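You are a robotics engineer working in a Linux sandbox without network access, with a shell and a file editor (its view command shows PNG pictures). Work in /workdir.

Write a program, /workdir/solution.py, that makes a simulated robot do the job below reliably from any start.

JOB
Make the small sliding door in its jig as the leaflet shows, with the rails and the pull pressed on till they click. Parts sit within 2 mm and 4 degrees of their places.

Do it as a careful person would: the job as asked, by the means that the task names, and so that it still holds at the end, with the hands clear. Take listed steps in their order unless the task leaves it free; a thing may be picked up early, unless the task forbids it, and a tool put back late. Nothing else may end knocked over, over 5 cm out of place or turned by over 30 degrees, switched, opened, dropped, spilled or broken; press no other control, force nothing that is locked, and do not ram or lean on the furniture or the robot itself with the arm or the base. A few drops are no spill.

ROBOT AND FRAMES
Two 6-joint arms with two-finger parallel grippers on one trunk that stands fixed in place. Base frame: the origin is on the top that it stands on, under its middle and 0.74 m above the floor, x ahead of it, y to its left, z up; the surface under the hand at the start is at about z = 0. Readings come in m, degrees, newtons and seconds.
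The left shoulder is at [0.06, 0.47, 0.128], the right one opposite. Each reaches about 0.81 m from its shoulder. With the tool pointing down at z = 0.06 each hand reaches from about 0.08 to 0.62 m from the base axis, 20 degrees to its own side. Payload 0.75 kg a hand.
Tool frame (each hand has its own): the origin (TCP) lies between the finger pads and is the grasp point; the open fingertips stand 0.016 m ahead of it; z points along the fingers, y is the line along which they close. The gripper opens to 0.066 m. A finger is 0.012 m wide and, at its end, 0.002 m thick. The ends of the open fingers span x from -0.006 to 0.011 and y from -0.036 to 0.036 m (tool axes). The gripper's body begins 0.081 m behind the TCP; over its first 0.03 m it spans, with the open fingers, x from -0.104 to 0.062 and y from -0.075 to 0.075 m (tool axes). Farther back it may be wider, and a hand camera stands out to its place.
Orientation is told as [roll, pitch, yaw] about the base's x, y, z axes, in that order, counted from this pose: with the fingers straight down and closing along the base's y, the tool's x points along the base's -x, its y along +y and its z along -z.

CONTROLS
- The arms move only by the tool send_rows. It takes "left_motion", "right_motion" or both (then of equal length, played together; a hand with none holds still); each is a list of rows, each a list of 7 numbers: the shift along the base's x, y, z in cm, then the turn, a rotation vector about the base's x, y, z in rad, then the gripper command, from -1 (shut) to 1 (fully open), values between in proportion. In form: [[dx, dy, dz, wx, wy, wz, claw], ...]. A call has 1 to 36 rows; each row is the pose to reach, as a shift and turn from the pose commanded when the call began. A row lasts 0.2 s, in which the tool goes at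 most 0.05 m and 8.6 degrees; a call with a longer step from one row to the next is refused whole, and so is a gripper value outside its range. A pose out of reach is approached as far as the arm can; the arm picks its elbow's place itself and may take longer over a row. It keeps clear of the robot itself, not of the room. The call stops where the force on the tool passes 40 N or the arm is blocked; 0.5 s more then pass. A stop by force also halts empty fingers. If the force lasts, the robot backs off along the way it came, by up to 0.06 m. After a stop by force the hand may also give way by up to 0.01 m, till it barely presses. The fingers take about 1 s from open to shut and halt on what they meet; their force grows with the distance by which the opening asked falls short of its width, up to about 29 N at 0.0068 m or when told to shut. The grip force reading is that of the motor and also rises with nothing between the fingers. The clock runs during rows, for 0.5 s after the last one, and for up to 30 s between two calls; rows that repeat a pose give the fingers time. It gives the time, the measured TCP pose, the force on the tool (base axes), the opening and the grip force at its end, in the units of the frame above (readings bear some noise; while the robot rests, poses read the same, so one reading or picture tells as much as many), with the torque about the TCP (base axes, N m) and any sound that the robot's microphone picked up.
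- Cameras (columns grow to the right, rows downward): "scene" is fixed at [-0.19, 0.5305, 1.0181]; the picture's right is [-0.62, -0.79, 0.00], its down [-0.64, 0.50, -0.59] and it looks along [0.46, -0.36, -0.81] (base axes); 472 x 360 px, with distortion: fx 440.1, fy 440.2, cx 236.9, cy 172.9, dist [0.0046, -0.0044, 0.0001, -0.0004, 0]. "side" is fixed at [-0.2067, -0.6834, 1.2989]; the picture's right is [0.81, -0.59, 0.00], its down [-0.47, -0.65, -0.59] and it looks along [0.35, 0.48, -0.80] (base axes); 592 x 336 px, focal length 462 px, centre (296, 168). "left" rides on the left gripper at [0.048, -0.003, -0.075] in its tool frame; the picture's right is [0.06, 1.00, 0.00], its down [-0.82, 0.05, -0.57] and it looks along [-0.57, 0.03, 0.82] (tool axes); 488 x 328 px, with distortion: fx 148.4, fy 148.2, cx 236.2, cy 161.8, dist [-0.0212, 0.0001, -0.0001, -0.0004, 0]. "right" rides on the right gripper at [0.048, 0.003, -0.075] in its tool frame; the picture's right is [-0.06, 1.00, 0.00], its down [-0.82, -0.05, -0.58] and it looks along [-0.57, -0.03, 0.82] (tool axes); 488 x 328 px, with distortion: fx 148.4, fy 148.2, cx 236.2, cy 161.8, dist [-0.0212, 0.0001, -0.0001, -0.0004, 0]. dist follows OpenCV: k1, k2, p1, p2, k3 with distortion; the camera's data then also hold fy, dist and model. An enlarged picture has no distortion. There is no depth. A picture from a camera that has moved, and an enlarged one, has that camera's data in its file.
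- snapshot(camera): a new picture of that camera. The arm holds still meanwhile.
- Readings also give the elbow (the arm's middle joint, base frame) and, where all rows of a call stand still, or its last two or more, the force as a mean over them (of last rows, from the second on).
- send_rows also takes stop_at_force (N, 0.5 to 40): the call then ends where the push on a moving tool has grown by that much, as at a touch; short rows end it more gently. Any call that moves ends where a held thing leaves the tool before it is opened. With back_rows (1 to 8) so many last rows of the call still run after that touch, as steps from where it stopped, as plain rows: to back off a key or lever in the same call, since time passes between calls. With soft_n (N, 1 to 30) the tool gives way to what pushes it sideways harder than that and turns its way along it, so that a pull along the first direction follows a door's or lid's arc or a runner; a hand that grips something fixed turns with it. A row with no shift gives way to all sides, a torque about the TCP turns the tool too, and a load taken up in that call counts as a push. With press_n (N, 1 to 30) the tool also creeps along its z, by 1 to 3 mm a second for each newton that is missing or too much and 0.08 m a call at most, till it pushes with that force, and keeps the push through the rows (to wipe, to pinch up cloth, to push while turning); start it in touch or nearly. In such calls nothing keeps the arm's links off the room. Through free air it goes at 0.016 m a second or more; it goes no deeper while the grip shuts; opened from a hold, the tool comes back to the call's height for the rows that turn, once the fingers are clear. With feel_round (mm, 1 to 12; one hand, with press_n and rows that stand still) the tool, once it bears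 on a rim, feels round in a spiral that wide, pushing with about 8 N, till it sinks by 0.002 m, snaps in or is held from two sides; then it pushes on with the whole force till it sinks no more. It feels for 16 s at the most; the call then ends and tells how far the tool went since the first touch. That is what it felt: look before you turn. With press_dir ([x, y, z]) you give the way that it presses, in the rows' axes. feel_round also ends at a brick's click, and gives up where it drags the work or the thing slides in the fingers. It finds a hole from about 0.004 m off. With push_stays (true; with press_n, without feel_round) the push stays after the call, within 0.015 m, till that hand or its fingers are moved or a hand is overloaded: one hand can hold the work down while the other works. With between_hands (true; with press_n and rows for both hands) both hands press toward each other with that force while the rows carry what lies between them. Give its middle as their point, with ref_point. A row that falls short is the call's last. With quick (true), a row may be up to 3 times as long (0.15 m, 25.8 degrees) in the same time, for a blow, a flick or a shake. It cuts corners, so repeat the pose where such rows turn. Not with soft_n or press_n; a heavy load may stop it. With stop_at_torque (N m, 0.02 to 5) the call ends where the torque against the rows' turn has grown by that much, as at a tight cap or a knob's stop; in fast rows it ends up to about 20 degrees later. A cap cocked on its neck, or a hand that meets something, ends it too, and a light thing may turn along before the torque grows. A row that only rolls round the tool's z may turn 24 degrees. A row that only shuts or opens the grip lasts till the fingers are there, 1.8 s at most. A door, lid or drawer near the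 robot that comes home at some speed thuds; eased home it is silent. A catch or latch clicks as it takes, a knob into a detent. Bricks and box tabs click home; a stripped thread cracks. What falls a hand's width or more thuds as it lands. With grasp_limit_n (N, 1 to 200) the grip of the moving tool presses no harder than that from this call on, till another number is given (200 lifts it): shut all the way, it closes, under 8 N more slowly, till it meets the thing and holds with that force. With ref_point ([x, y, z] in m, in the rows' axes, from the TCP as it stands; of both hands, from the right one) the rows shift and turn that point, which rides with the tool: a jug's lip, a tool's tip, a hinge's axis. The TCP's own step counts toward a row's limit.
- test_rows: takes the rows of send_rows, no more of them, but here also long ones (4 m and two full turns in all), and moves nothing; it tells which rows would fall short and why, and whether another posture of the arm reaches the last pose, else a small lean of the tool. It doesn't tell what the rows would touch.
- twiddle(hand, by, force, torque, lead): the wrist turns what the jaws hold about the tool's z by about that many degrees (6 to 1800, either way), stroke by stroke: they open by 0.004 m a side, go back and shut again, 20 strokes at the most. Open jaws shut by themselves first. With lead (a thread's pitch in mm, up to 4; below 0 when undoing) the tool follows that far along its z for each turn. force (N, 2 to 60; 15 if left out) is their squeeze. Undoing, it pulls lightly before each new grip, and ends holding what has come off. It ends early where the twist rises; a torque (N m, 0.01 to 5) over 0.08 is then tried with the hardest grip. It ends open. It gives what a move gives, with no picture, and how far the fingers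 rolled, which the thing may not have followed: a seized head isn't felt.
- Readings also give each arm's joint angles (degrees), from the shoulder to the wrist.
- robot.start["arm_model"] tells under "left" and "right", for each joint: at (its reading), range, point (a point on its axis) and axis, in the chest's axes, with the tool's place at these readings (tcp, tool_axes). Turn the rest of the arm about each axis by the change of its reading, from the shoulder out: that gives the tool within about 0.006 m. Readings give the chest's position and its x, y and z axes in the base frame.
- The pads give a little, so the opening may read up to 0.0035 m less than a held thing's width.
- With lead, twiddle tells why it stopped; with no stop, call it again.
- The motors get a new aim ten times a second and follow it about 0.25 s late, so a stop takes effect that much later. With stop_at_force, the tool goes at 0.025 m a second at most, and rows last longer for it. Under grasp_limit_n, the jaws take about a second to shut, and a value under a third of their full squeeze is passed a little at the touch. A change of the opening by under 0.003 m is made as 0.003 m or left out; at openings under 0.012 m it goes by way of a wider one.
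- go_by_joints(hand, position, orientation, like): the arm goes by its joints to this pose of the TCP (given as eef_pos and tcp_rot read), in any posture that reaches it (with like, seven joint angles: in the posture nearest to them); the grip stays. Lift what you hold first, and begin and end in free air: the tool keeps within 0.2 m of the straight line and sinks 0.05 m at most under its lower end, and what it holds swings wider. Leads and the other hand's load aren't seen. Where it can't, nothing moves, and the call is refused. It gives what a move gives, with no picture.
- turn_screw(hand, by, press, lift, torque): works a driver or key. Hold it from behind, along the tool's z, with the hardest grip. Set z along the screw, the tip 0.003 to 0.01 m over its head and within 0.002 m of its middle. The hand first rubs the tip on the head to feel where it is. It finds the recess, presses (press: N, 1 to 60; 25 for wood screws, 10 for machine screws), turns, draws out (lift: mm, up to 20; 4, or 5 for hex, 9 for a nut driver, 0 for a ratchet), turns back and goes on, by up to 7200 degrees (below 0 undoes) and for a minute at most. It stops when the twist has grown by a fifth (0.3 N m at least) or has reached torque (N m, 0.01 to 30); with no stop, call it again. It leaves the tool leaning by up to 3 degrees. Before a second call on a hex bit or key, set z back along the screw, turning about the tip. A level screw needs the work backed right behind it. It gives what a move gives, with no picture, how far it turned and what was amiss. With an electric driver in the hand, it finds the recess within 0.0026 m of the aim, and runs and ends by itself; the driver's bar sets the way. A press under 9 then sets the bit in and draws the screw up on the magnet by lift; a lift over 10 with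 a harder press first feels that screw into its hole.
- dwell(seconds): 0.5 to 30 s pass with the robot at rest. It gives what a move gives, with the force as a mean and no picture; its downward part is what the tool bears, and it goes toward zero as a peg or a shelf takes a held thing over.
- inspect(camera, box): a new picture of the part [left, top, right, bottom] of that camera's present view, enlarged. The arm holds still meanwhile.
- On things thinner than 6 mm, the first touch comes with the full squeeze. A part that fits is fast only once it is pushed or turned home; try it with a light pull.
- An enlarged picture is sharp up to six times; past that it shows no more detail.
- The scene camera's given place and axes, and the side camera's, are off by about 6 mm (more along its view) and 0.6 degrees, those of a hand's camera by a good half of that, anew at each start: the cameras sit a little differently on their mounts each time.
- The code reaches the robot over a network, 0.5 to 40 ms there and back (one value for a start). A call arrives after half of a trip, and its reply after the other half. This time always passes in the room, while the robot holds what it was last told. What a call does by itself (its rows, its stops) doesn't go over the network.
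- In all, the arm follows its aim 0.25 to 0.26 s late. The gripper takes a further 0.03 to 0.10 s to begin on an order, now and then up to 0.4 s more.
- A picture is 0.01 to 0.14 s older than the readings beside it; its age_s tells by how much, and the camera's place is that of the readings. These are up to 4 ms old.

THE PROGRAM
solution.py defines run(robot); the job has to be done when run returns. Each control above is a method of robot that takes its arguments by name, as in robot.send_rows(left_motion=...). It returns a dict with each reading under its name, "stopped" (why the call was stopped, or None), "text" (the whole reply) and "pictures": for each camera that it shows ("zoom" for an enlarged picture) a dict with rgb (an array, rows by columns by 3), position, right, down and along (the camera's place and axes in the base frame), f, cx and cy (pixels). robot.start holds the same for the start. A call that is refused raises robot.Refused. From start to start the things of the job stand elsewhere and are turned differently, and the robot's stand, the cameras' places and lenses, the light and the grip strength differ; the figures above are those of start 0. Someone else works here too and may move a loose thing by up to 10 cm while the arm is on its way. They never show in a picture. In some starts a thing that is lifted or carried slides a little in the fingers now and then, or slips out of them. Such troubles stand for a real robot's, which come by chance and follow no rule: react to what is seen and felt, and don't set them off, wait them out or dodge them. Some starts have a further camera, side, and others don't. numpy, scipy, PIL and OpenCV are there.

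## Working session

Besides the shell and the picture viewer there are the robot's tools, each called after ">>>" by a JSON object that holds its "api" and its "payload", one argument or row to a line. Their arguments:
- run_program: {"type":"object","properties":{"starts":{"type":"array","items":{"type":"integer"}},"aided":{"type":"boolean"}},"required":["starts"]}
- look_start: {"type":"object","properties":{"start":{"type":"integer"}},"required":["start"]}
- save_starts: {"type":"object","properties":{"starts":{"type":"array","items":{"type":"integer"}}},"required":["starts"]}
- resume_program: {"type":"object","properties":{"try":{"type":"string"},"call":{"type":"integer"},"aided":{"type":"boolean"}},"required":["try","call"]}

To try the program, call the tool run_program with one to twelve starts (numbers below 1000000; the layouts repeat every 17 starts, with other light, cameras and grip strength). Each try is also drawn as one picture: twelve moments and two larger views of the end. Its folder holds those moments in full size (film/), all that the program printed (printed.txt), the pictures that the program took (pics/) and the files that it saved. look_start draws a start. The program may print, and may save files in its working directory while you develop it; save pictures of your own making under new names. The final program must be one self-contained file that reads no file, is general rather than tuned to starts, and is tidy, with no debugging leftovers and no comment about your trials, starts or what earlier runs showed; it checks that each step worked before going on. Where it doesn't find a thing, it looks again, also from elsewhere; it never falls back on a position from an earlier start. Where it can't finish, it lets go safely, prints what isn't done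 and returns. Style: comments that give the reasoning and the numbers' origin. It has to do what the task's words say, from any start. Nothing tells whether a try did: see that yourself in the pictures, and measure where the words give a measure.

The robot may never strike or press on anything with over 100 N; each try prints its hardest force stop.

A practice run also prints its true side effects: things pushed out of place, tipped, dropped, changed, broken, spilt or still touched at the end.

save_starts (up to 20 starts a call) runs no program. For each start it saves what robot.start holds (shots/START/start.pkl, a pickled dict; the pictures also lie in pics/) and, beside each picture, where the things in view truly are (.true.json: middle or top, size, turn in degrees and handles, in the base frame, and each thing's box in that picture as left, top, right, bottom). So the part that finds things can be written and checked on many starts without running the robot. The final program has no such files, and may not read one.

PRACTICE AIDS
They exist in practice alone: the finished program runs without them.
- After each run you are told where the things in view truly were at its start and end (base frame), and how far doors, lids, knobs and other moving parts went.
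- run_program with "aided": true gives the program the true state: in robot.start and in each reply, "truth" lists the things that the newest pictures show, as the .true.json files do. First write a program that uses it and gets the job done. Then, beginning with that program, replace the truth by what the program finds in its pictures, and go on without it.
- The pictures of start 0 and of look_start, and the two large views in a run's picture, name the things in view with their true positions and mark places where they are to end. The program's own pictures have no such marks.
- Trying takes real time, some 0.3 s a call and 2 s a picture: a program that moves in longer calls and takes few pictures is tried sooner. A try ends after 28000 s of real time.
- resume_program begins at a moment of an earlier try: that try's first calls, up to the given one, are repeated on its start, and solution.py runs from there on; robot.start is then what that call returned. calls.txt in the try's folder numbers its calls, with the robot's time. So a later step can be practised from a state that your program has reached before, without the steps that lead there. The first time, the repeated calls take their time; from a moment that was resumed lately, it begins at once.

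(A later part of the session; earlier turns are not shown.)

```bash
cd /workdir; cat S; echo ----; cat E; echo ----; cat L; echo ----; cat dev/build.sh; cat dev/dev.sh; cat dev/ed.py; cat dev/rec2.py
```

```text
#!/usr/bin/env python
"""S RUNNO : one line per start, and the setbacks"""
import sys,glob,re
for d in sorted(glob.glob(f'/workdir/runs/{sys.argv[1]}_*'),key=lambda d:int(d.split('start')[1])):
    n=int(d.split('start')[1]);p=[l for l in open(d+'/printed.txt').read().split('\n') if l]
    try: L=open(d+'/log.txt').read().split('\n')
    except OSError: L=[]
    print(n,f'(L{n%17})',open(d+'/calls.txt').read().split('\n')[-2][:16],'picks',sum(' gripped ' in l for l in L),'felt',sum(' felt ' in l for l in L),'settle',sum(' settle ' in l for l in L),'|',p[-1][:80] if p else '')
    for l in ([l for l in L if 'TROUBLE' in l or ('TEXT' in l and 'stopped' in l and 'first touch' not in l) or 'REFUSED' in l] if L else p[:-1])[:7]: print('    ',l[:130])
----
#!/usr/bin/env python
"""E RUNNO : last true poses of the parts relative to their places (aided dev runs)"""
import sys,glob,pickle,numpy as np
for d in sorted(glob.glob(f'/workdir/runs/{sys.argv[1]}_*'),key=lambda d:int(d.split('start')[1])):
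    f=open(d+'/log.pkl','rb');best=None
    while True:
        try: n,k,r=pickle.load(f)
        except Exception: break
        t=[x for x in (r.get('truth') or [] if isinstance(r,dict) else []) if 'centre' in x and 'rest' not in x['name'] and 'leaflet' not in x['name']]
        if len(t)>=7: best=t
    P=[(x['name'].split()[0],np.array(x['centre'])*1000,x['yaw'],x.get('tilt',0)) for x in best]
    c=np.mean([p[1] for p in P if p[0] in('long','short')],0);out=[]
    for n,p,y,t in P:
        q=p-c;q[2]=p[2]
        w={'red':(28.2,0,16),'blue':(-28.2,0,16),'long':(np.sign(q[0])*61.8,0,24),'short':(0,np.sign(q[1])*140,24),'brass':(0,95.1,14.6)}.get(n)
        if w: out.append(f"{n[0]}{np.linalg.norm(q-w):.1f}")
    print(d.split('start')[1],*out)
----
#!/bin/bash
# L run [pattern-to-drop]; N=max lines, W=width, K=keep pattern
grep -Ev "${2:- steer | fit .*good=True| seen | test | sink | align | held }" /workdir/runs/${1/_/_start}/log.txt | grep -v 'TEXT text=stops so far: [0-9]*, the hardest at [0-9]* N$' | grep -E "${K:-.}" | sed 's/ t[0-9]* / /' | cut -c1-${W:-170} | head -${N:-45}
----
#!/bin/bash
cd /workdir/dev
if [ "$1" = final ]; then cat p[1-9]_*.py | grep -v '#DEV' > ../solution.py; else cat p[1-9]_*.py $1 rec2.py > ../solution.py; fi
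python -m py_compile ../solution.py && wc -l ../solution.py
#!/bin/bash
cd /workdir/dev; cat p[1-9]_*.py rec2.py > /tmp/devsol.py
def sub(f,a,b,n=1):
    s=open(f).read(); assert a in s,(f,a); open(f,'w').write(s.replace(a,b) if n==0 else s.replace(a,b,n))
def between(f,a,b,new):
    """replace from the start of a up to (not including) b"""
    s=open(f).read(); i=s.index(a); j=s.index(b,i+1) if b else len(s); open(f,'w').write(s[:i]+new+s[j:])
def once(f,a,b):
    s=open(f).read()
    if b and b in s and a not in s or (a in b and b in s): return
    if not b and a not in s: return
    assert a in s,(f,a[:80]); open(f,'w').write(s.replace(a,b,1))


import pickle as _pk, time as _tm
U = np.r_[[1000] * 3, [57.2958] * 3]
np.set_printoptions(precision=1, suppress=True, linewidth=250, floatmode='fixed')
_S = dict(call=0, pic=0, t=0)
_log = open('log.txt', 'w'); _f = open('log.pkl', 'wb')
def _fmt(v):
    if isinstance(v, np.ndarray): return '[' + ' '.join(f'{x:.1f}' for x in v.ravel()) + ']'
    if isinstance(v, (float, np.floating)): return f'{v:.4g}'
    if isinstance(v, dict): return '{' + ' '.join(f'{k}:{_fmt(x)}' for k, x in sorted(v.items())) + '}'
    if isinstance(v, (list, tuple)): return '/'.join(map(_fmt, v))
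    return str(v)
def note(name, fit=None, **kw):
    if name == 'seen': _S['kind'] = kw['kind']
    if fit is not None and hasattr(fit, 'probes'):
        p = fit.probes; uv = p.each(Picture.project, carry(fit.T, p.points))
        for n in np.unique(p.source):
            _pk.dump(('note:fit', dict(pic=_S['pic'] - len(p.pictures) + 1 + n, uv=uv[p.source == n], hit=fit.hit[p.source == n]), None), _f)
        kw['found'] = {str(n): (int(fit.hit[fit.names == n].sum()), int((fit.names == n).sum())) for n in set(fit.names)}
    if name in ('hover', 'touch', 'light', 'felt', 'twist', 'down', 'lies', 'pressed', 'DONE', 'held', 'TROUBLE') and 'moved' in _S: kw['T'] = _S['moved']
    print(f"c{_S['call']} p{_S['pic']} t{_S['t']:.0f} {name}", *(f'{k}={_fmt(v)}' for k, v in kw.items()), file=_log, flush=True)
def keep_map(t):
    np.save(f"map{_S['call']}.npy", t.colours.astype(np.float16))
class _Rec:
    def __init__(s, robot):
        s._r = robot; s.start = robot.start; s.Refused = robot.Refused; s._put('start', {}, robot.start)
    def _put(s, name, kw, r):
        if isinstance(r, dict):
            r = dict(r); r['pictures'] = {c: {**p, 'rgb': cv2.imencode('.png', p['rgb'], [cv2.IMWRITE_PNG_COMPRESSION, 1])[1].tobytes()} for c, p in (r.get('pictures') or {}).items()}
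        _pk.dump((name, kw, r), _f); _f.flush()
    def __getattr__(s, name):
        f = getattr(s._r, name)
        def call(**kw):
            _S['call'] += 1
            try: r = f(**kw)
            except s.Refused as e:
                s._put(name, kw, str(e)); note('REFUSED', why=str(e)); raise
            _S['pic'] += name in ('snapshot', 'inspect'); _S['t'] = r.get('time', _S['t'])
            s._put(name, kw, r)
            for t in r.get('truth') or []:
                if 'centre' not in t: continue
                key = f"{t['name'].split()[0]}:" + ','.join(str(round(v)) for v in (*np.multiply(t['centre'], 1000), t.get('yaw', 0), t.get('tilt', 0)))
                if key not in _S.get('last', {key}) and t['name'].split()[-1] == _S.get('kind', '').split(' ')[-1] and (key not in _S['ever'] or not r.get('pictures') and not _S['fresh']): _S['moved'] = key
                _S.setdefault('next', set()).add(key); _S.setdefault('ever', set()).add(key)
            _S['last'], _S['next'], _S['fresh'] = _S.get('next', set()), set(), bool(r.get('pictures'))
            if name != 'send_rows' and r.get('heard'): note('HEARD', what=r['heard'], by=name)
            if name == 'send_rows':
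                odd = [l for l in r['text'].split('\n') if l and not l.startswith(('left_', 'right_', 'chest', 'time', 'truth', 'stops so far')) and 'joints allow' not in l]
                if odd or r['stopped']: note('TEXT', text=' | '.join(odd)[:300])
            return r
        return call
def _wrap(name):
    f = getattr(Job, name)
    def g(s, arm, pictures, part=None, *more):
        n = arm.now
        _pk.dump(('note:state', dict(name=name, pic=_S['pic'], n=len(pictures), since=[p.since for p in pictures], more=more, side=arm.side, now={k: v for k, v in vars(n).items() if k != 'chain'}, mean=dict(s.belief.mean), cov=s.belief.cov,
                  anchor=s.anchor, fitted=[(k.name, T) for k, T in s.fitted], part=part and (part.kind.name, part.anchor, bool(part.holder))), None), _f)
        return f(s, arm, pictures, part, *more)
    setattr(Job, name, g)
_wrap('see_door'); _wrap('see_part')
_run = run
def run(robot):
    _run(_Rec(robot)); note('end', cpu=_tm.process_time())
```

```bash
cd /workdir/dev; cat p1_vision.py
```

```text
"""Assembles the small sliding door in the leaflet's order: blue strip, red strip, long rails, short rails, pull.

The hands' cameras map the table from above, and each part is then measured from close by: its outline is fitted to the
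pictures. The arms' readings are some degrees off, so all fits feed one Kalman filter over the arms' errors and the
poses of the jig and the part. A strip is done when it is seen flat in the recess, a rail or the pull when it has
clicked. After a setback the hands let go, the table is mapped anew and the step is taken again.
"""
import itertools
import re
from collections import Counter, namedtuple
from contextlib import suppress

import cv2
import numpy as np
from scipy.spatial.transform import Rotation

MM = 1e-3
DEG = np.pi / 180
GAMMA = 2.2  # of ordinary 8-bit pictures


# ---------------------------------------------------------------- poses (4 x 4 matrices)

def pose(place=(0, 0, 0), turn=(0, 0, 0)):
    """The pose with this place and this rotation vector."""
    T = np.eye(4)
    T[:3, :3] = cv2.Rodrigues(np.array(turn, float))[0]
    T[:3, 3] = place
    return T


def flat(x, y, z=0.0, yaw=0.0):
    return pose((x, y, z), (0, 0, yaw))


def inv(T):
    out = np.eye(4)
    out[:3, :3] = T[:3, :3].T
    out[:3, 3] = -out[:3, :3] @ T[:3, 3]
    return out


def from_vec(d):
    return pose(d[:3], d[3:])


def to_vec(T):
    return np.r_[T[:3, 3], Rotation.from_matrix(T[:3, :3]).as_rotvec()]


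def carry(T, points):
    return np.asarray(points, float) @ T[:3, :3].T + T[:3, 3]


def gap(goal, T):
    """The shift and the turn, along the outer frame's axes, that take T to the goal."""
    return np.r_[goal[:3, 3] - T[:3, 3], to_vec(goal @ inv(T))[3:]]


def shifted(T, shift, turn=(0, 0, 0)):
    """T shifted, and turned about its own origin, along the outer frame's axes."""
    out = pose(turn=turn) @ T
    out[:3, 3] = T[:3, 3] + shift
    return out


def raised(T, height):
    return shifted(T, (0, 0, height))


def yaw_of(T):
    return np.arctan2(T[1, 0], T[0, 0])


def wrap(angle, period=2 * np.pi):
    return (angle + period / 2) % period - period / 2


def adjoint(T):
    """Re-expresses a small motion given in frame T in the frame that T is given in."""
    R, (x, y, z) = T[:3, :3], T[:3, 3]
    out = np.kron(np.eye(2), R)
    out[:3, 3:] = np.array([[0, -z, y], [z, 0, -x], [-y, x, 0]]) @ R
    return out


def spread(mm, degrees):
    """Covariance of a pose; each argument is one deviation or three."""
    return np.diag(np.r_[np.ones(3) * mm * MM, np.ones(3) * degrees * DEG] ** 2)


# ---------------------------------------------------------------- pictures and edges

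class Picture:
    """A picture with its lens; `blind` marks the pixels that the fingers cover."""

    def __init__(self, data):
        self.rgb = np.asarray(data["rgb"], np.float32)
        self.size = np.array(self.rgb.shape[1::-1])
        self.f = np.array([data["f"], data.get("fy", data["f"])])
        self.centre = np.array([data["cx"], data["cy"]]) - 0.5  # counted from the first pixel's middle
        self.dist = np.array(data.get("dist", np.zeros(5)), float)
        self.given = np.eye(4)
        self.given[:3, :3] = Rotation.from_matrix(np.c_[data["right"], data["down"], data["along"]]).as_matrix()
        self.given[:3, 3] = data["position"]
        self.blind = np.zeros(self.rgb.shape[:2], np.uint8)
        self.since = np.eye(4)  # how the camera has moved since it took the picture

    def project(self, points):
        """Pixels of points given in the camera's frame."""
        points = carry(self.since, points)
        xy = points[..., :2] / np.maximum(points[..., 2:], 1e-3)
        k1, k2, p1, p2, _ = self.dist
        x, y = np.clip(xy[..., 0], -3, 3), np.clip(xy[..., 1], -3, 3)
        r2 = np.minimum(x * x + y * y, 9.0)  # the lens formula folds back far outside the picture
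        skew = np.stack([2 * p1 * x * y + p2 * (r2 + 2 * x * x), p1 * (r2 + 2 * y * y) + 2 * p2 * x * y], -1)
        return (xy * (1 + k1 * r2 + k2 * r2 * r2)[..., None] + skew) * self.f + self.centre

    def depth(self, points):
        return carry(self.since, points)[..., 2]

    def open_at(self, uv):
        col, row = np.moveaxis(np.clip(np.rint(uv), 0, self.size - 1).astype(int), -1, 0)
        return self.blind[row, col] == 0

    def shows(self, points):
        uv = self.project(points)
        return (self.depth(points) > 0.01) & np.all((uv >= 3) & (uv <= self.size - 4), -1) & self.open_at(uv)

    def colours(self, uv):
        uv = np.asarray(uv, np.float32)
        rows = uv.reshape(len(uv), -1, 2)
        got = cv2.remap(self.rgb, rows, None, cv2.INTER_CUBIC, borderMode=cv2.BORDER_REPLICATE)
        return got.reshape(*uv.shape[:-1], 3)


class Edge:
    """A line on a body across which a mix of (red, green, blue, greatest, least) rises toward `side`.

    Of two mixes either may show it. `slack` is how far the real line may lie from this one.
    """

    floor = -np.inf

    def __init__(self, name, points, side, mix, contrast, slack=0.1 * MM):
        self.name, self.points, self.contrast, self.slack = name, np.asarray(points, float), contrast, slack
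        self.side = np.broadcast_to(np.asarray(side, float), self.points.shape)
        self.mix = np.broadcast_to(mix, (2, 5))

    def moved(self, T, name, slack):
        return type(self)(name, carry(T, self.points), self.side @ T[:3, :3].T, self.mix, self.contrast, slack)


class HueEdge(Edge):
    """All that lacks the hue counts alike; else a dark joint beside the edge would make a second step."""

    floor = 0.0


def line(a, b):
    return np.linspace(a, b, max(8, int(np.linalg.norm(np.subtract(b, a)) / (0.5 * MM))))


def hidden(points, eye, boxes):
    """Which points one of the boxes (pose, half sizes, as backdrop too) hides from the eye."""
    out = np.zeros(len(points), bool)
    for T, half, as_backdrop in boxes:
        start = carry(inv(T), points)
        way = carry(inv(T), eye) - start + 1e-12
        a, b = (-half - start) / way, (half - start) / way
        enter, leave = np.minimum(a, b).max(1), np.maximum(a, b).min(1)
        out |= (enter < leave) & (enter < 1) & ((leave > 0) | as_backdrop)
    return out


class Probes:
    """Short search lines across a body's edges, about every 7 pixels, for the body at pose T in the camera.

    Of pictures that share a viewpoint, the first that shows a stretch of an edge is used for it.
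    """

    def __init__(self, pictures, T, model):
        self.pictures, rows = pictures, []
        eyes = [tuple(inv(picture.since @ T)[:3, 3]) for picture in pictures]
        for eye, sources in itertools.groupby(range(len(pictures)), eyes.__getitem__):
            eye, sources = np.array(eye), list(sources)
            edges, boxes = model(eye)
            for edge in edges:
                seen = carry(T, edge.points)
                left = ~hidden(edge.points, eye, [box for name, box in boxes.items() if name != edge.name])
                for source in sources:
                    picture, stretch = pictures[source], len(rows)
                    uv, shown = picture.project(seen), left & picture.shows(seen)
                    run = np.r_[0, np.cumsum(np.linalg.norm(np.diff(uv, axis=0), axis=1))]
                    index = np.flatnonzero(shown & (run > 3) & (run < run[-1] - 3))  # corners are blurred
                    index = index[np.unique(run[index] // 7, return_index=True)[1]]
                    slacks = edge.slack * picture.f[0] / picture.depth(seen[index])
                    rows += [(source, stretch, edge, edge.points[i], edge.side[i], uv[i + 1] - uv[i - 1], slack)
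                             for i, slack in zip(index, slacks)]
                    left &= ~shown
        self.count = len(rows)
        if not rows:
            return
        rows.sort(key=lambda row: row[0])
        self.source, self.stretch, edges, self.points, side, along, self.slack = map(np.array, zip(*rows))
        self.names, self.mix, self.contrast, self.floor = (np.array([getattr(edge, key) for edge in edges])
                                                           for key in ("name", "mix", "contrast", "floor"))
        self.uv = self.each(Picture.project, carry(T, self.points))
        self.along = along / np.linalg.norm(along, axis=1, keepdims=True)
        self.normal = self.along @ np.array([[0.0, 1], [-1, 0]])
        self.normal *= np.where(self.offsets(T, 1e-4 * side) < 0, -1, 1)[:, None]
        self.slope = np.stack([self.offsets(T @ from_vec(1e-5 * d)) * 1e5 for d in np.eye(6)], 1)

    def each(self, method, values):
        return np.concatenate([method(self.pictures[n], values[self.source == n]) for n in np.unique(self.source)])

    def offsets(self, T, shift=0.0):
        return np.sum((self.each(Picture.project, carry(T, self.points + shift)) - self.uv) * self.normal, 1)

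    def steps(self, reach, most):
        """Offsets (pixels; nan for none) of the strongest fitting colour steps within reach of each probe."""
        across = np.arange(-np.ceil(reach.max()) - 2, np.ceil(reach.max()) + 2.1, 0.5)
        uv = self.uv[:, None] + across[:, None] * self.normal[:, None]
        rgb = np.mean([self.each(Picture.colours, uv + s * self.along[:, None]) for s in (-2, -1, 0, 1, 2)], 0)
        light = rgb.max(2, keepdims=True)
        rgb = np.dstack([rgb, light, rgb.min(2)])
        value = np.einsum("pak,pmk->pam", rgb, self.mix)
        # A step is measured over 2 pixels and against the brightness; the 25 keeps the grain of dark spots out.
        strength = ((value[:, 4:] - value[:, :-4]) / (np.maximum(light[:, 4:], light[:, :-4]) + 25))[:, 1:-1]
        # The lens blurs light, not pixel values, so a step is placed on the values with the gamma taken out.
        linear = np.einsum("pak,pmk->pam", np.maximum(rgb, 0) ** GAMMA, self.mix * np.abs(self.mix) ** (GAMMA - 1))
        linear = np.maximum(linear, self.floor[:, None, None])
        rise = linear[:, 4:] - linear[:, :-4]
        left, mid, right = rise[:, :-2], rise[:, 1:-1], rise[:, 2:]
        place = across[3:-3, None] + 0.25 * (right - left) / np.maximum(2 * mid - left - right, 1e-6)
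        fits = (mid >= left) & (mid > right) & (strength > self.contrast[:, None, None])
        fits &= (np.abs(place) <= reach[:, None, None]) & self.each(Picture.open_at, uv[:, 3:-3])[..., None]
        strength, place = (strength * fits).reshape(self.count, -1), place.reshape(self.count, -1)
        best = np.argsort(-strength, 1)[:, :most]
        strength, place = np.take_along_axis(strength, best, 1), np.take_along_axis(place, best, 1)
        return np.where(strength > 0, place, np.nan), strength


def consensus(probes, mean, cov, noise):
    """The small motion that lays most probes on colour steps: a beam search, one Kalman update per probe."""
    deviation = np.sqrt(np.einsum("pi,ij,pj->p", probes.slope, cov, probes.slope))
    places, strengths = probes.steps(np.clip(3 * deviation + np.abs(probes.slope @ mean) + 2, 3, 60), 6)
    order = np.random.default_rng(0).permutation(probes.count)
    rank = np.array([np.sum(probes.stretch[order[:k]] == probes.stretch[i]) for k, i in enumerate(order)])
    means, covs, scores = mean[None], cov[None], np.zeros(1)
    to_pixels = np.linalg.qr(probes.slope, "r").T / np.sqrt(probes.count)
    for i in order[np.argsort(rank, kind="stable")][:90]:  # the edges take turns, so short ones count too
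        found = ~np.isnan(places[i])
        if not found.any():
            continue
        gain = covs @ probes.slope[i]
        variance = gain @ probes.slope[i] + noise ** 2 + probes.slack[i] ** 2
        miss = places[i, found] - (means @ probes.slope[i])[:, None]
        # Log odds of a step being the edge: about 30 to 1 for one right on it, and more for a strong one.
        odds = 3.5 + 0.7 * np.log(strengths[i, found] / probes.contrast[i]).clip(0, 1.5)
        odds = odds - 0.5 * (miss ** 2 / variance[:, None] + np.log(variance)[:, None])
        table = scores[:, None] + np.c_[np.zeros(len(scores)), odds]
        parent, choice = np.unravel_index(np.argsort(-table, axis=None)[:400], table.shape)
        share = ((choice > 0) / variance[parent])[:, None] * gain[parent]
        means = means[parent] + share * miss[parent, choice - 1][:, None]
        covs = covs[parent] - share[:, :, None] * gain[parent][:, None]
        # Of guesses that are alike in place and in certainty only the best stays, or they would crowd out the others.
        keys = np.c_[means @ to_pixels / noise, np.linalg.slogdet(covs)[1] / 4].round()
        kept = np.sort(np.unique(keys, axis=0, return_index=True)[1])[:120]
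        means, covs, scores = means[kept], covs[kept], table[parent, choice][kept]
    return means[0]


class Fit:
    """A body's pose T in the camera's frame, from its edges and an expected pose with covariance cov.

    model(eye) gives the edges and the hiding boxes for an eye point, all in the body's frame. The pictures' own
    evidence is kept as weighted equations `slope @ motion = miss` about T.
    """

    def __init__(self, pictures, model, expected, cov):
        self.T, self.hit, self.names = expected, np.zeros(1, bool), np.array([""])
        for noise in (1.5, 1.0, 0.7, None, None):
            probes = Probes(pictures, self.T, model)
            if probes.count < 8:
                return
            mean = to_vec(inv(self.T) @ expected)
            motion = consensus(probes, mean, cov, noise) if noise else self.polish(probes, mean, cov)
            self.T = self.T @ from_vec(motion)
        stray = to_vec(inv(expected) @ self.T)
        self.hit &= stray @ np.linalg.solve(cov, stray) < 25  # five deviations away lie the edges of something else

    def share(self, name=None):
        """The share of the probes, or of those on the edges of that name, that found their edge."""
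        hit = self.hit if name is None else self.hit[self.names == name]
        return hit.sum() / max(len(hit), 1)

    def polish(self, probes, mean, cov):
        near = np.hypot(1, 2 * probes.slack)  # pixels within which a step counts as the edge
        places = probes.steps(1 + near, 1)[0][:, 0]
        seen, places = ~np.isnan(places), np.nan_to_num(places)
        # Blur and shade shift a whole edge at once, so an edge counts as 4 readings at most,
        # each good to 0.25 pixel and the edge's slack.
        trust = np.minimum(1, 4 / np.maximum(np.bincount(probes.stretch, seen), 1))[probes.stretch]
        trust = trust / (0.25 ** 2 + probes.slack ** 2)
        prior, motion = np.linalg.inv(cov), np.zeros(6)
        for width in (1.0, 0.8, 0.6, 0.6):
            weight = seen * trust / (1 + ((places - probes.slope @ motion) / (width * near)) ** 4)
            motion = np.linalg.solve(prior + (probes.slope.T * weight) @ probes.slope,
                                     prior @ mean + probes.slope.T @ (weight * places))
        miss = places - probes.slope @ motion
        self.slope, self.miss = probes.slope * np.sqrt(weight)[:, None], miss * np.sqrt(weight)
        self.hit, self.names = seen & (np.abs(miss) < near), probes.names
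        self.probes = probes  #DEV
        return motion
```

```bash
cd /workdir/dev; cat p2_shapes.py
```

```text
# ---------------------------------------------------------------- the things of the job
# All sizes are in metres, measured on the parts. The door's frame lies on the table under the core's middle,
# x along the door toward the pull's hole. A part's frame lies in the middle of its underside, x along it.

JIG = np.array([0.166, 0.0878, 0.013])  # half length, half width, top
CORE = np.array([0.150, 0.0718, 0.018])
POCKET_GAP = 2 * MM  # the dark joint between the jig's top and the core, which can shift by this much
LOOSE = 0.4 * MM  # the play of a strip in the recess
SHADE = 0.8 * MM  # a hard shadow can be as black as a rail, and then moves its outline by about twice this
RECESS_Z = 0.014
HOLE_X, HOLE_R = 0.0951, 0.0124
PEG_HEIGHT = 7 * MM
LEAFLET = np.array([0.195, 0.42, 0.265])  # depth, width and height of its easel, which tips over at a touch

# Colour mixes for Edge. Gloss turns black lacquer grey or even white, so "not black" is lighter or more colourful.
RED, GREEN = (1, 0, 0, 0, 0), (0, 1, 0, 0, 0)
NOT_BLACK = ((0, 0, 0, 1, -0.5), (0, 0, 0, 0.9, -1))
NOT_BRASS = ((1, -1.3, 0.9, 0, 0), (-0.25, 0, 1, 0, 0))
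WOOD, NOT_WOOD = (1, 0, -1, 0, 0), (-0.3, 0, 1, 0, 0)


def circle():
    angle = np.linspace(0, 2 * np.pi, 200)
    return np.c_[np.cos(angle), np.sin(angle), 0 * angle]


def far_half(eye):
    """The half of the unit circle that lies away from the eye."""
    return carry(flat(0, 0, 0, np.arctan2(eye[0], -eye[1])), circle()[:100])


def sides(size):
    """Name, outward normal and points of the four upper edges of a block (half length, half width, top)."""
    for axis, name in enumerate(("end", "side")):
        for sign in (-1, 1):
            out, along = sign * np.eye(3)[axis], np.eye(3)[1 - axis] * size
            middle = (out + (0, 0, 1)) * size
            yield name, out, line(middle - along, middle + along)


# Each kind of part gives its edges, its likeness to the colours of a table map (1 or more is alike), and these numbers:
#   size     half length, half width and height
#   period   the turn after which it fits again
#   rest_z   the height at which it waits
#   opening  of the fingers as they come down round it: a centimetre of room a side, or all that they have
#   grips    where the fingers may take it, from its middle toward the camera; the best comes first
#   tip_z    the height of the fingertips over its underside in the grip
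#   travel   how far over its place it may first touch the door
#   nearly   how near its place it must lie to be pressed or slid home without a new grip
#   tilt     the degrees by which it may slope, about x and y, where it has fallen on something

class Rail:
    """A black lacquered bar with two peg holes underneath, each `peg` from its middle."""

    period = np.pi
    rest_z = 0.0
    opening = 0.042
    tip_z = 2.5 * MM  # low enough to hold firmly, yet clear of the door when the rail is home
    nearly = 3 * MM  # a peg's radius
    tilt = (2, 6)

    def __init__(self, name, length, peg, travel, grips):
        self.name, self.size = name, np.array([length / 2, 0.010, 0.012])
        self.peg, self.travel, self.grips = peg, travel, grips

    def edges(self, eye, on_edge=False):
        """The outline only: black faces can't be told from each other."""
        size = self.size[[0, 2, 1]] * (1, 0.5, 2) if on_edge else self.size
        return [Edge(name, points - (0, 0, size[2] * ((eye - points[0]) @ out > 0)), out, NOT_BLACK, 0.1)
                for name, out, points in sides(size)]

    def fit_on_edge(self, pictures, T):
        """The fit of a rail that stands on a narrow side near T, if it is clearly better than that of a lying one."""
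        def best(on_edge):
            doubts = spread([10, 10, 1.5], [1, 1, 5]), spread([10, 10, 6], [2, 4, 5])  # level, or propped on something
            return max((Fit(pictures, lambda eye: (self.edges(eye, on_edge), {}), T, cov) for cov in doubts),
                       key=Fit.share)

        lying, standing = best(False), best(True)
        note('onedge', lying=lying.share(), standing=standing.share())  #DEV
        return standing if standing.share() > max(0.65, lying.share() + 0.12) else None

    def lies_upturned(self, pictures, T):
        """Whether the rail, seen at T, shows a peg hole (6 mm wide): a spot that is a quarter darker than all round."""
        ratios = [1.0]
        for picture, x, miss in itertools.product(pictures, (-self.peg, self.peg), (-1.5 * MM, 0, 1.5 * MM)):
            rings = carry(T, np.multiply.outer((2.5 * MM, 7 * MM), circle()) + (x + miss, 0, self.size[2]))
            if picture.shows(rings).all():
                hole, face = picture.colours(picture.project(rings)).mean(-1) + 10
                ratios.append(np.percentile(hole, 30) / np.percentile(face, 15))
        self.dip = min(ratios); note('holes', ratio=self.dip)  #DEV
        return min(ratios) < 0.75

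    @staticmethod
    def likeness(r, g, b):
        """Dark or, under gloss, colder than the table; but not blue."""
        dark, cold = (0.8 - np.maximum(r, g)) / 0.3, (b / (r + 0.01) - 1.1) / 0.15
        return np.minimum(np.maximum(dark, cold), (0.7 - np.abs(b - r)) / 0.3)


class Strip:
    """A printed panel that fills half of the recess; the notch in one long side is its half of the pull's hole."""

    size = np.array([0.1345, 0.028, 0.004])
    period = 2 * np.pi
    rest_z = 0.016  # it waits on a block
    opening = 0.066
    grips = (0, -0.015, 0.015, -0.03, 0.03)
    tip_z = -3 * MM  # the pads span its whole thickness even if the hand is a little high
    travel = 0.004
    nearly = 8 * MM
    tilt = (6, 4)

    def __init__(self, name, hue, mix, notch_side):
        self.name, self.hue, self.mix, self.notch_side = name, hue, mix, notch_side

    def edges(self, eye):
        found = []
        for name, out, points in sides(self.size):
            pieces = [points]
            if out[1] == self.notch_side:
                pieces = [points[points[:, 0] < HOLE_X - 0.016], points[points[:, 0] > HOLE_X + 0.016]]
                arc = circle()[:100] * -self.notch_side
                found.append(HueEdge("notch", arc * HOLE_R + (HOLE_X, *points[0, 1:]), arc, self.mix, 0.1))
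            found += [HueEdge(name, piece, -out, self.mix, 0.1) for piece in pieces]
        return found

    def lies_reversed(self, pictures, T):
        """Whether the strip, seen at T, has more of its colour at the notch than at the spot opposite."""
        notch = circle() * 0.005 * (1.4, 0.8, 0) + (HOLE_X, self.notch_side * 0.0225, self.size[2])
        hues = []
        for spot in carry(T, notch), carry(T, notch * (-1, -1, 1)):
            picture = max(pictures, key=lambda picture: picture.shows(spot).sum())
            colours = picture.colours(picture.project(spot))
            hues.append(np.percentile(colours @ self.hue / (colours.max(1) + 25), 75))
        note('notch', hues=hues)  #DEV
        return hues[0] > hues[1]

    def likeness(self, r, g, b):
        return (self.hue[0] * r + self.hue[1] * g + self.hue[2] * b - 0.15) / 0.3


class Pull:
    """A brass cup with a flange."""

    name = "pull"
    size = np.array([0.020, 0.020, 0.0145])
    period = 0  # round
    rest_z = 0.0
    opening = 0.060
    grips = (0,)
    tip_z = 4.5 * MM
    travel = boss = 0.011  # the length of the plug under the flange
    nearly = 6 * MM
    tilt = (12, 12)
    cup_r, cup_z, floor_z = 0.0114, 0.0128, 0.0044  # radius and height of the cup's mouth, height of its floor

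    @staticmethod
    def flange(eye, height):
        """The outline of the flange, whose rim begins at this height and is 1.8 mm thick."""
        out = circle()
        rim = out * Pull.size + (0, 0, height)
        rim[np.sum((eye - rim) * out, 1) < 0, 2] += 1.8 * MM
        return [Edge("side", rim[i:i + 50], out[i:i + 50], NOT_BRASS, 0.08, 0.3 * MM) for i in range(0, 200, 50)]

    def edges(self, eye):
        far = far_half(eye)  # here the cup shows its dark wall
        return self.flange(eye, self.boss) + [Edge("cup", far * self.cup_r + (0, 0, self.cup_z), far, RED, 0.1)]

    def lies_upturned(self, pictures, T):
        """Whether the pull, seen near T, shows more of its plug than of its cup."""
        cup, plug = (Fit(pictures, lambda eye: (kind.edges(eye), {}), T, spread(11, 12)).share(name)
                     for kind, name in ((PULL, "cup"), (UPTURNED_PULL, "plug")))
        note('face', cup=cup, plug=plug)  #DEV
        return cup < min(plug, 0.6)

    @staticmethod
    def likeness(r, g, b):
        return np.minimum((g - b) / (g + 0.15) / 0.35, (g / (r + 0.02) - 0.55) / 0.15)


class UpturnedPull(Pull):
    """The pull as it mostly lands when it falls: on its flange. It is then taken by its plug."""

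    size = np.array([0.0118, 0.0118, 0.0145])
    opening = 0.036  # so that the fingertips can't get down beside the flange
    tip_z = 5.5 * MM

    def edges(self, eye):
        near, foot = -far_half(eye), self.size[2] - self.boss  # here the plug shows its dark side
        return self.flange(eye, foot - 1.8 * MM) + [Edge("plug", near * self.size + (0, 0, foot), near, RED, 0.06)]


BLUE_STRIP = Strip("blue strip", (-1, 0, 1), (-0.75, 0, 1, 0, 0), -1)
RED_STRIP = Strip("red strip", (1, -1, 0), (1, -1.25, 0, 0, 0), 1)
# A long rail is best held close to one hole, so that a small turn of the hand hardly moves that hole off its peg.
LONG_RAIL = Rail("long rail", 0.300, 0.110, PEG_HEIGHT, (0.095, 0.107, 0.06, 0.02))
SHORT_RAIL = Rail("short rail", 0.103, 0.032, 0.012, (0, -0.015, 0.015, -0.03, 0.03, -0.042, 0.042))
PULL, UPTURNED_PULL = Pull(), UpturnedPull()
KINDS = (BLUE_STRIP, RED_STRIP, LONG_RAIL, SHORT_RAIL, PULL)  #DEV


def bulk(size, T, margin, as_backdrop=False):
    """The box round a block at pose T."""
    return T @ flat(0, 0, size[2] / 2), size * (1, 1, 0.5) + margin, as_backdrop


def corners(kind):
    return kind.size * [(-1, -1, 0), (-1, 1, 0), (1, -1, 0), (1, 1, 0)]


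def jig_edges(eye):
    """A flank that faces the eye is shaded wood, between the light top and the table."""
    found = []
    for _, out, top in sides(JIG):
        if (eye - top[0]) @ out > 0:
            found += [Edge("jig", top, -out, RED, 0.08, LOOSE), Edge("jig", top * (1, 1, 0), out, NOT_WOOD, 0.1, SHADE)]
        else:
            found.append(Edge("jig", top, -out, WOOD, 0.08, LOOSE))
    for _, out, top in sides(np.r_[CORE[:2] + POCKET_GAP, JIG[2]]):
        if (eye - top[0]) @ out > -0.008:  # from farther inboard, the door hides the joint
            found.append(Edge("jig", top, out, RED, 0.15, LOOSE))
    return found


def stands_out(edge, eye):
    """Whether an edge of a fitted rail is an outer top edge that hides the joint; the others lie against dark."""
    middle = edge.points.mean(0)
    overhang = (middle - eye) @ edge.side[0] * (middle[2] - JIG[2]) / (eye[2] - middle[2])
    return middle[2] > CORE[2] + MM and any(np.abs(middle[:2]) > CORE[:2] - MM) and overhang > 1.3 * POCKET_GAP


def core_edges():
    """The core is paler than the jig and than its own flanks and hole."""
    hole = Edge("hole", circle() * HOLE_R + (HOLE_X, 0, RECESS_Z), circle(), GREEN, 0.06)
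    return [hole] + [Edge("core", top, -out, GREEN, 0.06) for _, out, top in sides(CORE)]


# ---------------------------------------------------------------- finding things on the table

class TableMap:
    """The table from above, pieced together from pictures; colours are relative to the table's own."""

    CELL = 3 * MM
    LOW, HIGH = np.array([-0.06, -0.63]), np.array([0.66, 0.63])  # the table top

    def __init__(self, views):
        x, y = (np.arange(low, high, self.CELL) for low, high in zip(self.LOW, self.HIGH))
        self.points = np.stack(np.meshgrid(x, y, [RECESS_Z]), -1)[:, :, 0].astype(np.float32)
        self.views, self.taken = views, []
        self.colours = self.colours_at(self.points)

    def colours_at(self, points):
        total, weights = 0.0, 1e-9
        for picture, camera in self.views:
            seen, table = carry(inv(camera), points), carry(inv(camera), self.points[::4, ::4])
            # Logarithms, so that gloss in one view doesn't outweigh the others.
            colours, usual = (np.log(np.maximum(picture.colours(picture.project(p)), 10)) for p in (seen, table))
            weight = picture.shows(seen) / np.sum(seen ** 2, -1) ** 2  # near views are sharper and less slanted
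            total = total + weight[..., None] * (colours - np.median(usual[picture.shows(table)], 0))
            weights = weights + weight
        return np.exp(np.moveaxis(total, -1, 0) / weights)

    def likeness(self, kind, T):
        """From 0 to 1: how much of the top of a part at pose T looks like such a part."""
        top = carry(T, (circle() * 0.75 + (0, 0, 1)) * kind.size)
        return np.clip(kind.likeness(*self.colours_at(top)), 0, 1).mean()

    def parts(self, kind, fitted, obstacles):
        """Poses, best first, of rectangles that look like this kind of part all along and unlike it all round."""
        def score(bands, a, b):
            around = 1.5 * np.maximum(*bands(3, 2 * b + 6, a + 4, 1)) + np.maximum(*bands(1.6 * a, 3, b + 3.5, 0))
            return np.minimum(*bands(0.9 * a, 1.6 * b, a / 2, 1)) - 0.7 * around

        image = np.clip(kind.likeness(*self.colours), 0, 1)
        for other, T in fitted + self.taken:
            if other is kind or (isinstance(other, Rail) and isinstance(kind, Rail)):
                image[np.all(np.abs(carry(inv(T), self.points))[..., :2] < other.size[:2] + 0.008, -1)] = 0
        # Neither the robot nor a drawing on the leaflet is a part.
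        return self.search(image, kind.size, score, 0.25, free=obstacles.distance(self.points) > 0.01)

    def jigs(self):
        """Glare can make the core as light as the table, but the jig's frame stays more orange than either."""
        def score(bands, a, b):
            frame = [*bands(5, 2 * b, a - 2, 1), *bands(2 * a, 5, b - 2, 0)]
            return np.mean(frame, 0) + np.min(frame, 0)

        red, _, blue = self.colours
        orange = np.clip(1 - blue / (red + 0.01), -0.2, 0.3) * (red > 0.7)
        return self.search(np.clip((orange - cv2.blur(orange, (21, 21))) / 0.06, -0.3, 1), JIG, score, 0.2)

    def leaflet(self):
        """The pose of the leaflet's lower edge, x pointing behind it: there the table gives way to light, cold paper.

        It stands beyond the work and faces the robot.
        """
        def score(bands, a, b):
            # The edge of a drawing would have more paper within 9 cm before it.
            return np.subtract(*bands(2 * a, 7, 4, 0)) - bands(2 * a, 23, 19, 0)[1]

        red, _, blue = self.colours
        paper = np.clip(np.minimum((blue / (red + 0.01) - 1.06) / 0.12, (red - 0.75) / 0.15), 0, 1)
        paper *= np.clip((self.HIGH[0] - self.points[..., 0]) / 0.1, 0, 1)  # the table's border is no such edge
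        self.paper = paper  #DEV
        found = self.search(paper, np.array([LEAFLET[1] / 2, 0.02]), score, 0.35, (50 * DEG, 130 * DEG))[:1]
        return [T @ flat(0, 0, 0, -np.pi / 2) for _, T in found]

    def search(self, image, size, score, least, yaws=(0, np.pi), free=True):
        """The peaks of a score over place and yaw; bands() gives it the means of a pair of opposite patches."""
        def bands(length, width, offset, axis):
            mean = cv2.blur(turned, (int(length) | 1, int(width) | 1))
            return np.roll(mean, round(offset), axis), np.roll(mean, -round(offset), axis)

        a, b = size[:2] / self.CELL
        shape, span = image.shape[::-1], int(np.hypot(*image.shape))
        best, best_yaw = np.zeros(image.shape), np.zeros(image.shape)
        for yaw in np.linspace(*yaws, int(min(60, 2 * a)), endpoint=False):
            turn = cv2.getRotationMatrix2D((shape[0] / 2, shape[1] / 2), yaw / DEG, 1)
            turn[:, 2] += (span - np.array(shape)) / 2
            turned = cv2.warpAffine(image.astype(np.float32), turn, (span, span))
            scores = cv2.warpAffine(score(bands, a, b), turn, shape, flags=cv2.WARP_INVERSE_MAP)
            best_yaw[scores > best] = yaw
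            best = np.maximum(best, scores * free)
        found = []
        while best.max() > least and len(found) < 5:
            row, col = np.unravel_index(best.argmax(), best.shape)
            yaw = best_yaw[row, col]
            found.append((best[row, col], flat(*(self.LOW + self.CELL * np.array([col, row])), 0, yaw)))
            covered = cv2.boxPoints(((float(col), float(row)), (3 * a, 3 * b), float(yaw / DEG)))
            cv2.fillPoly(best, [covered.astype(np.int32)], 0)
        return found
```

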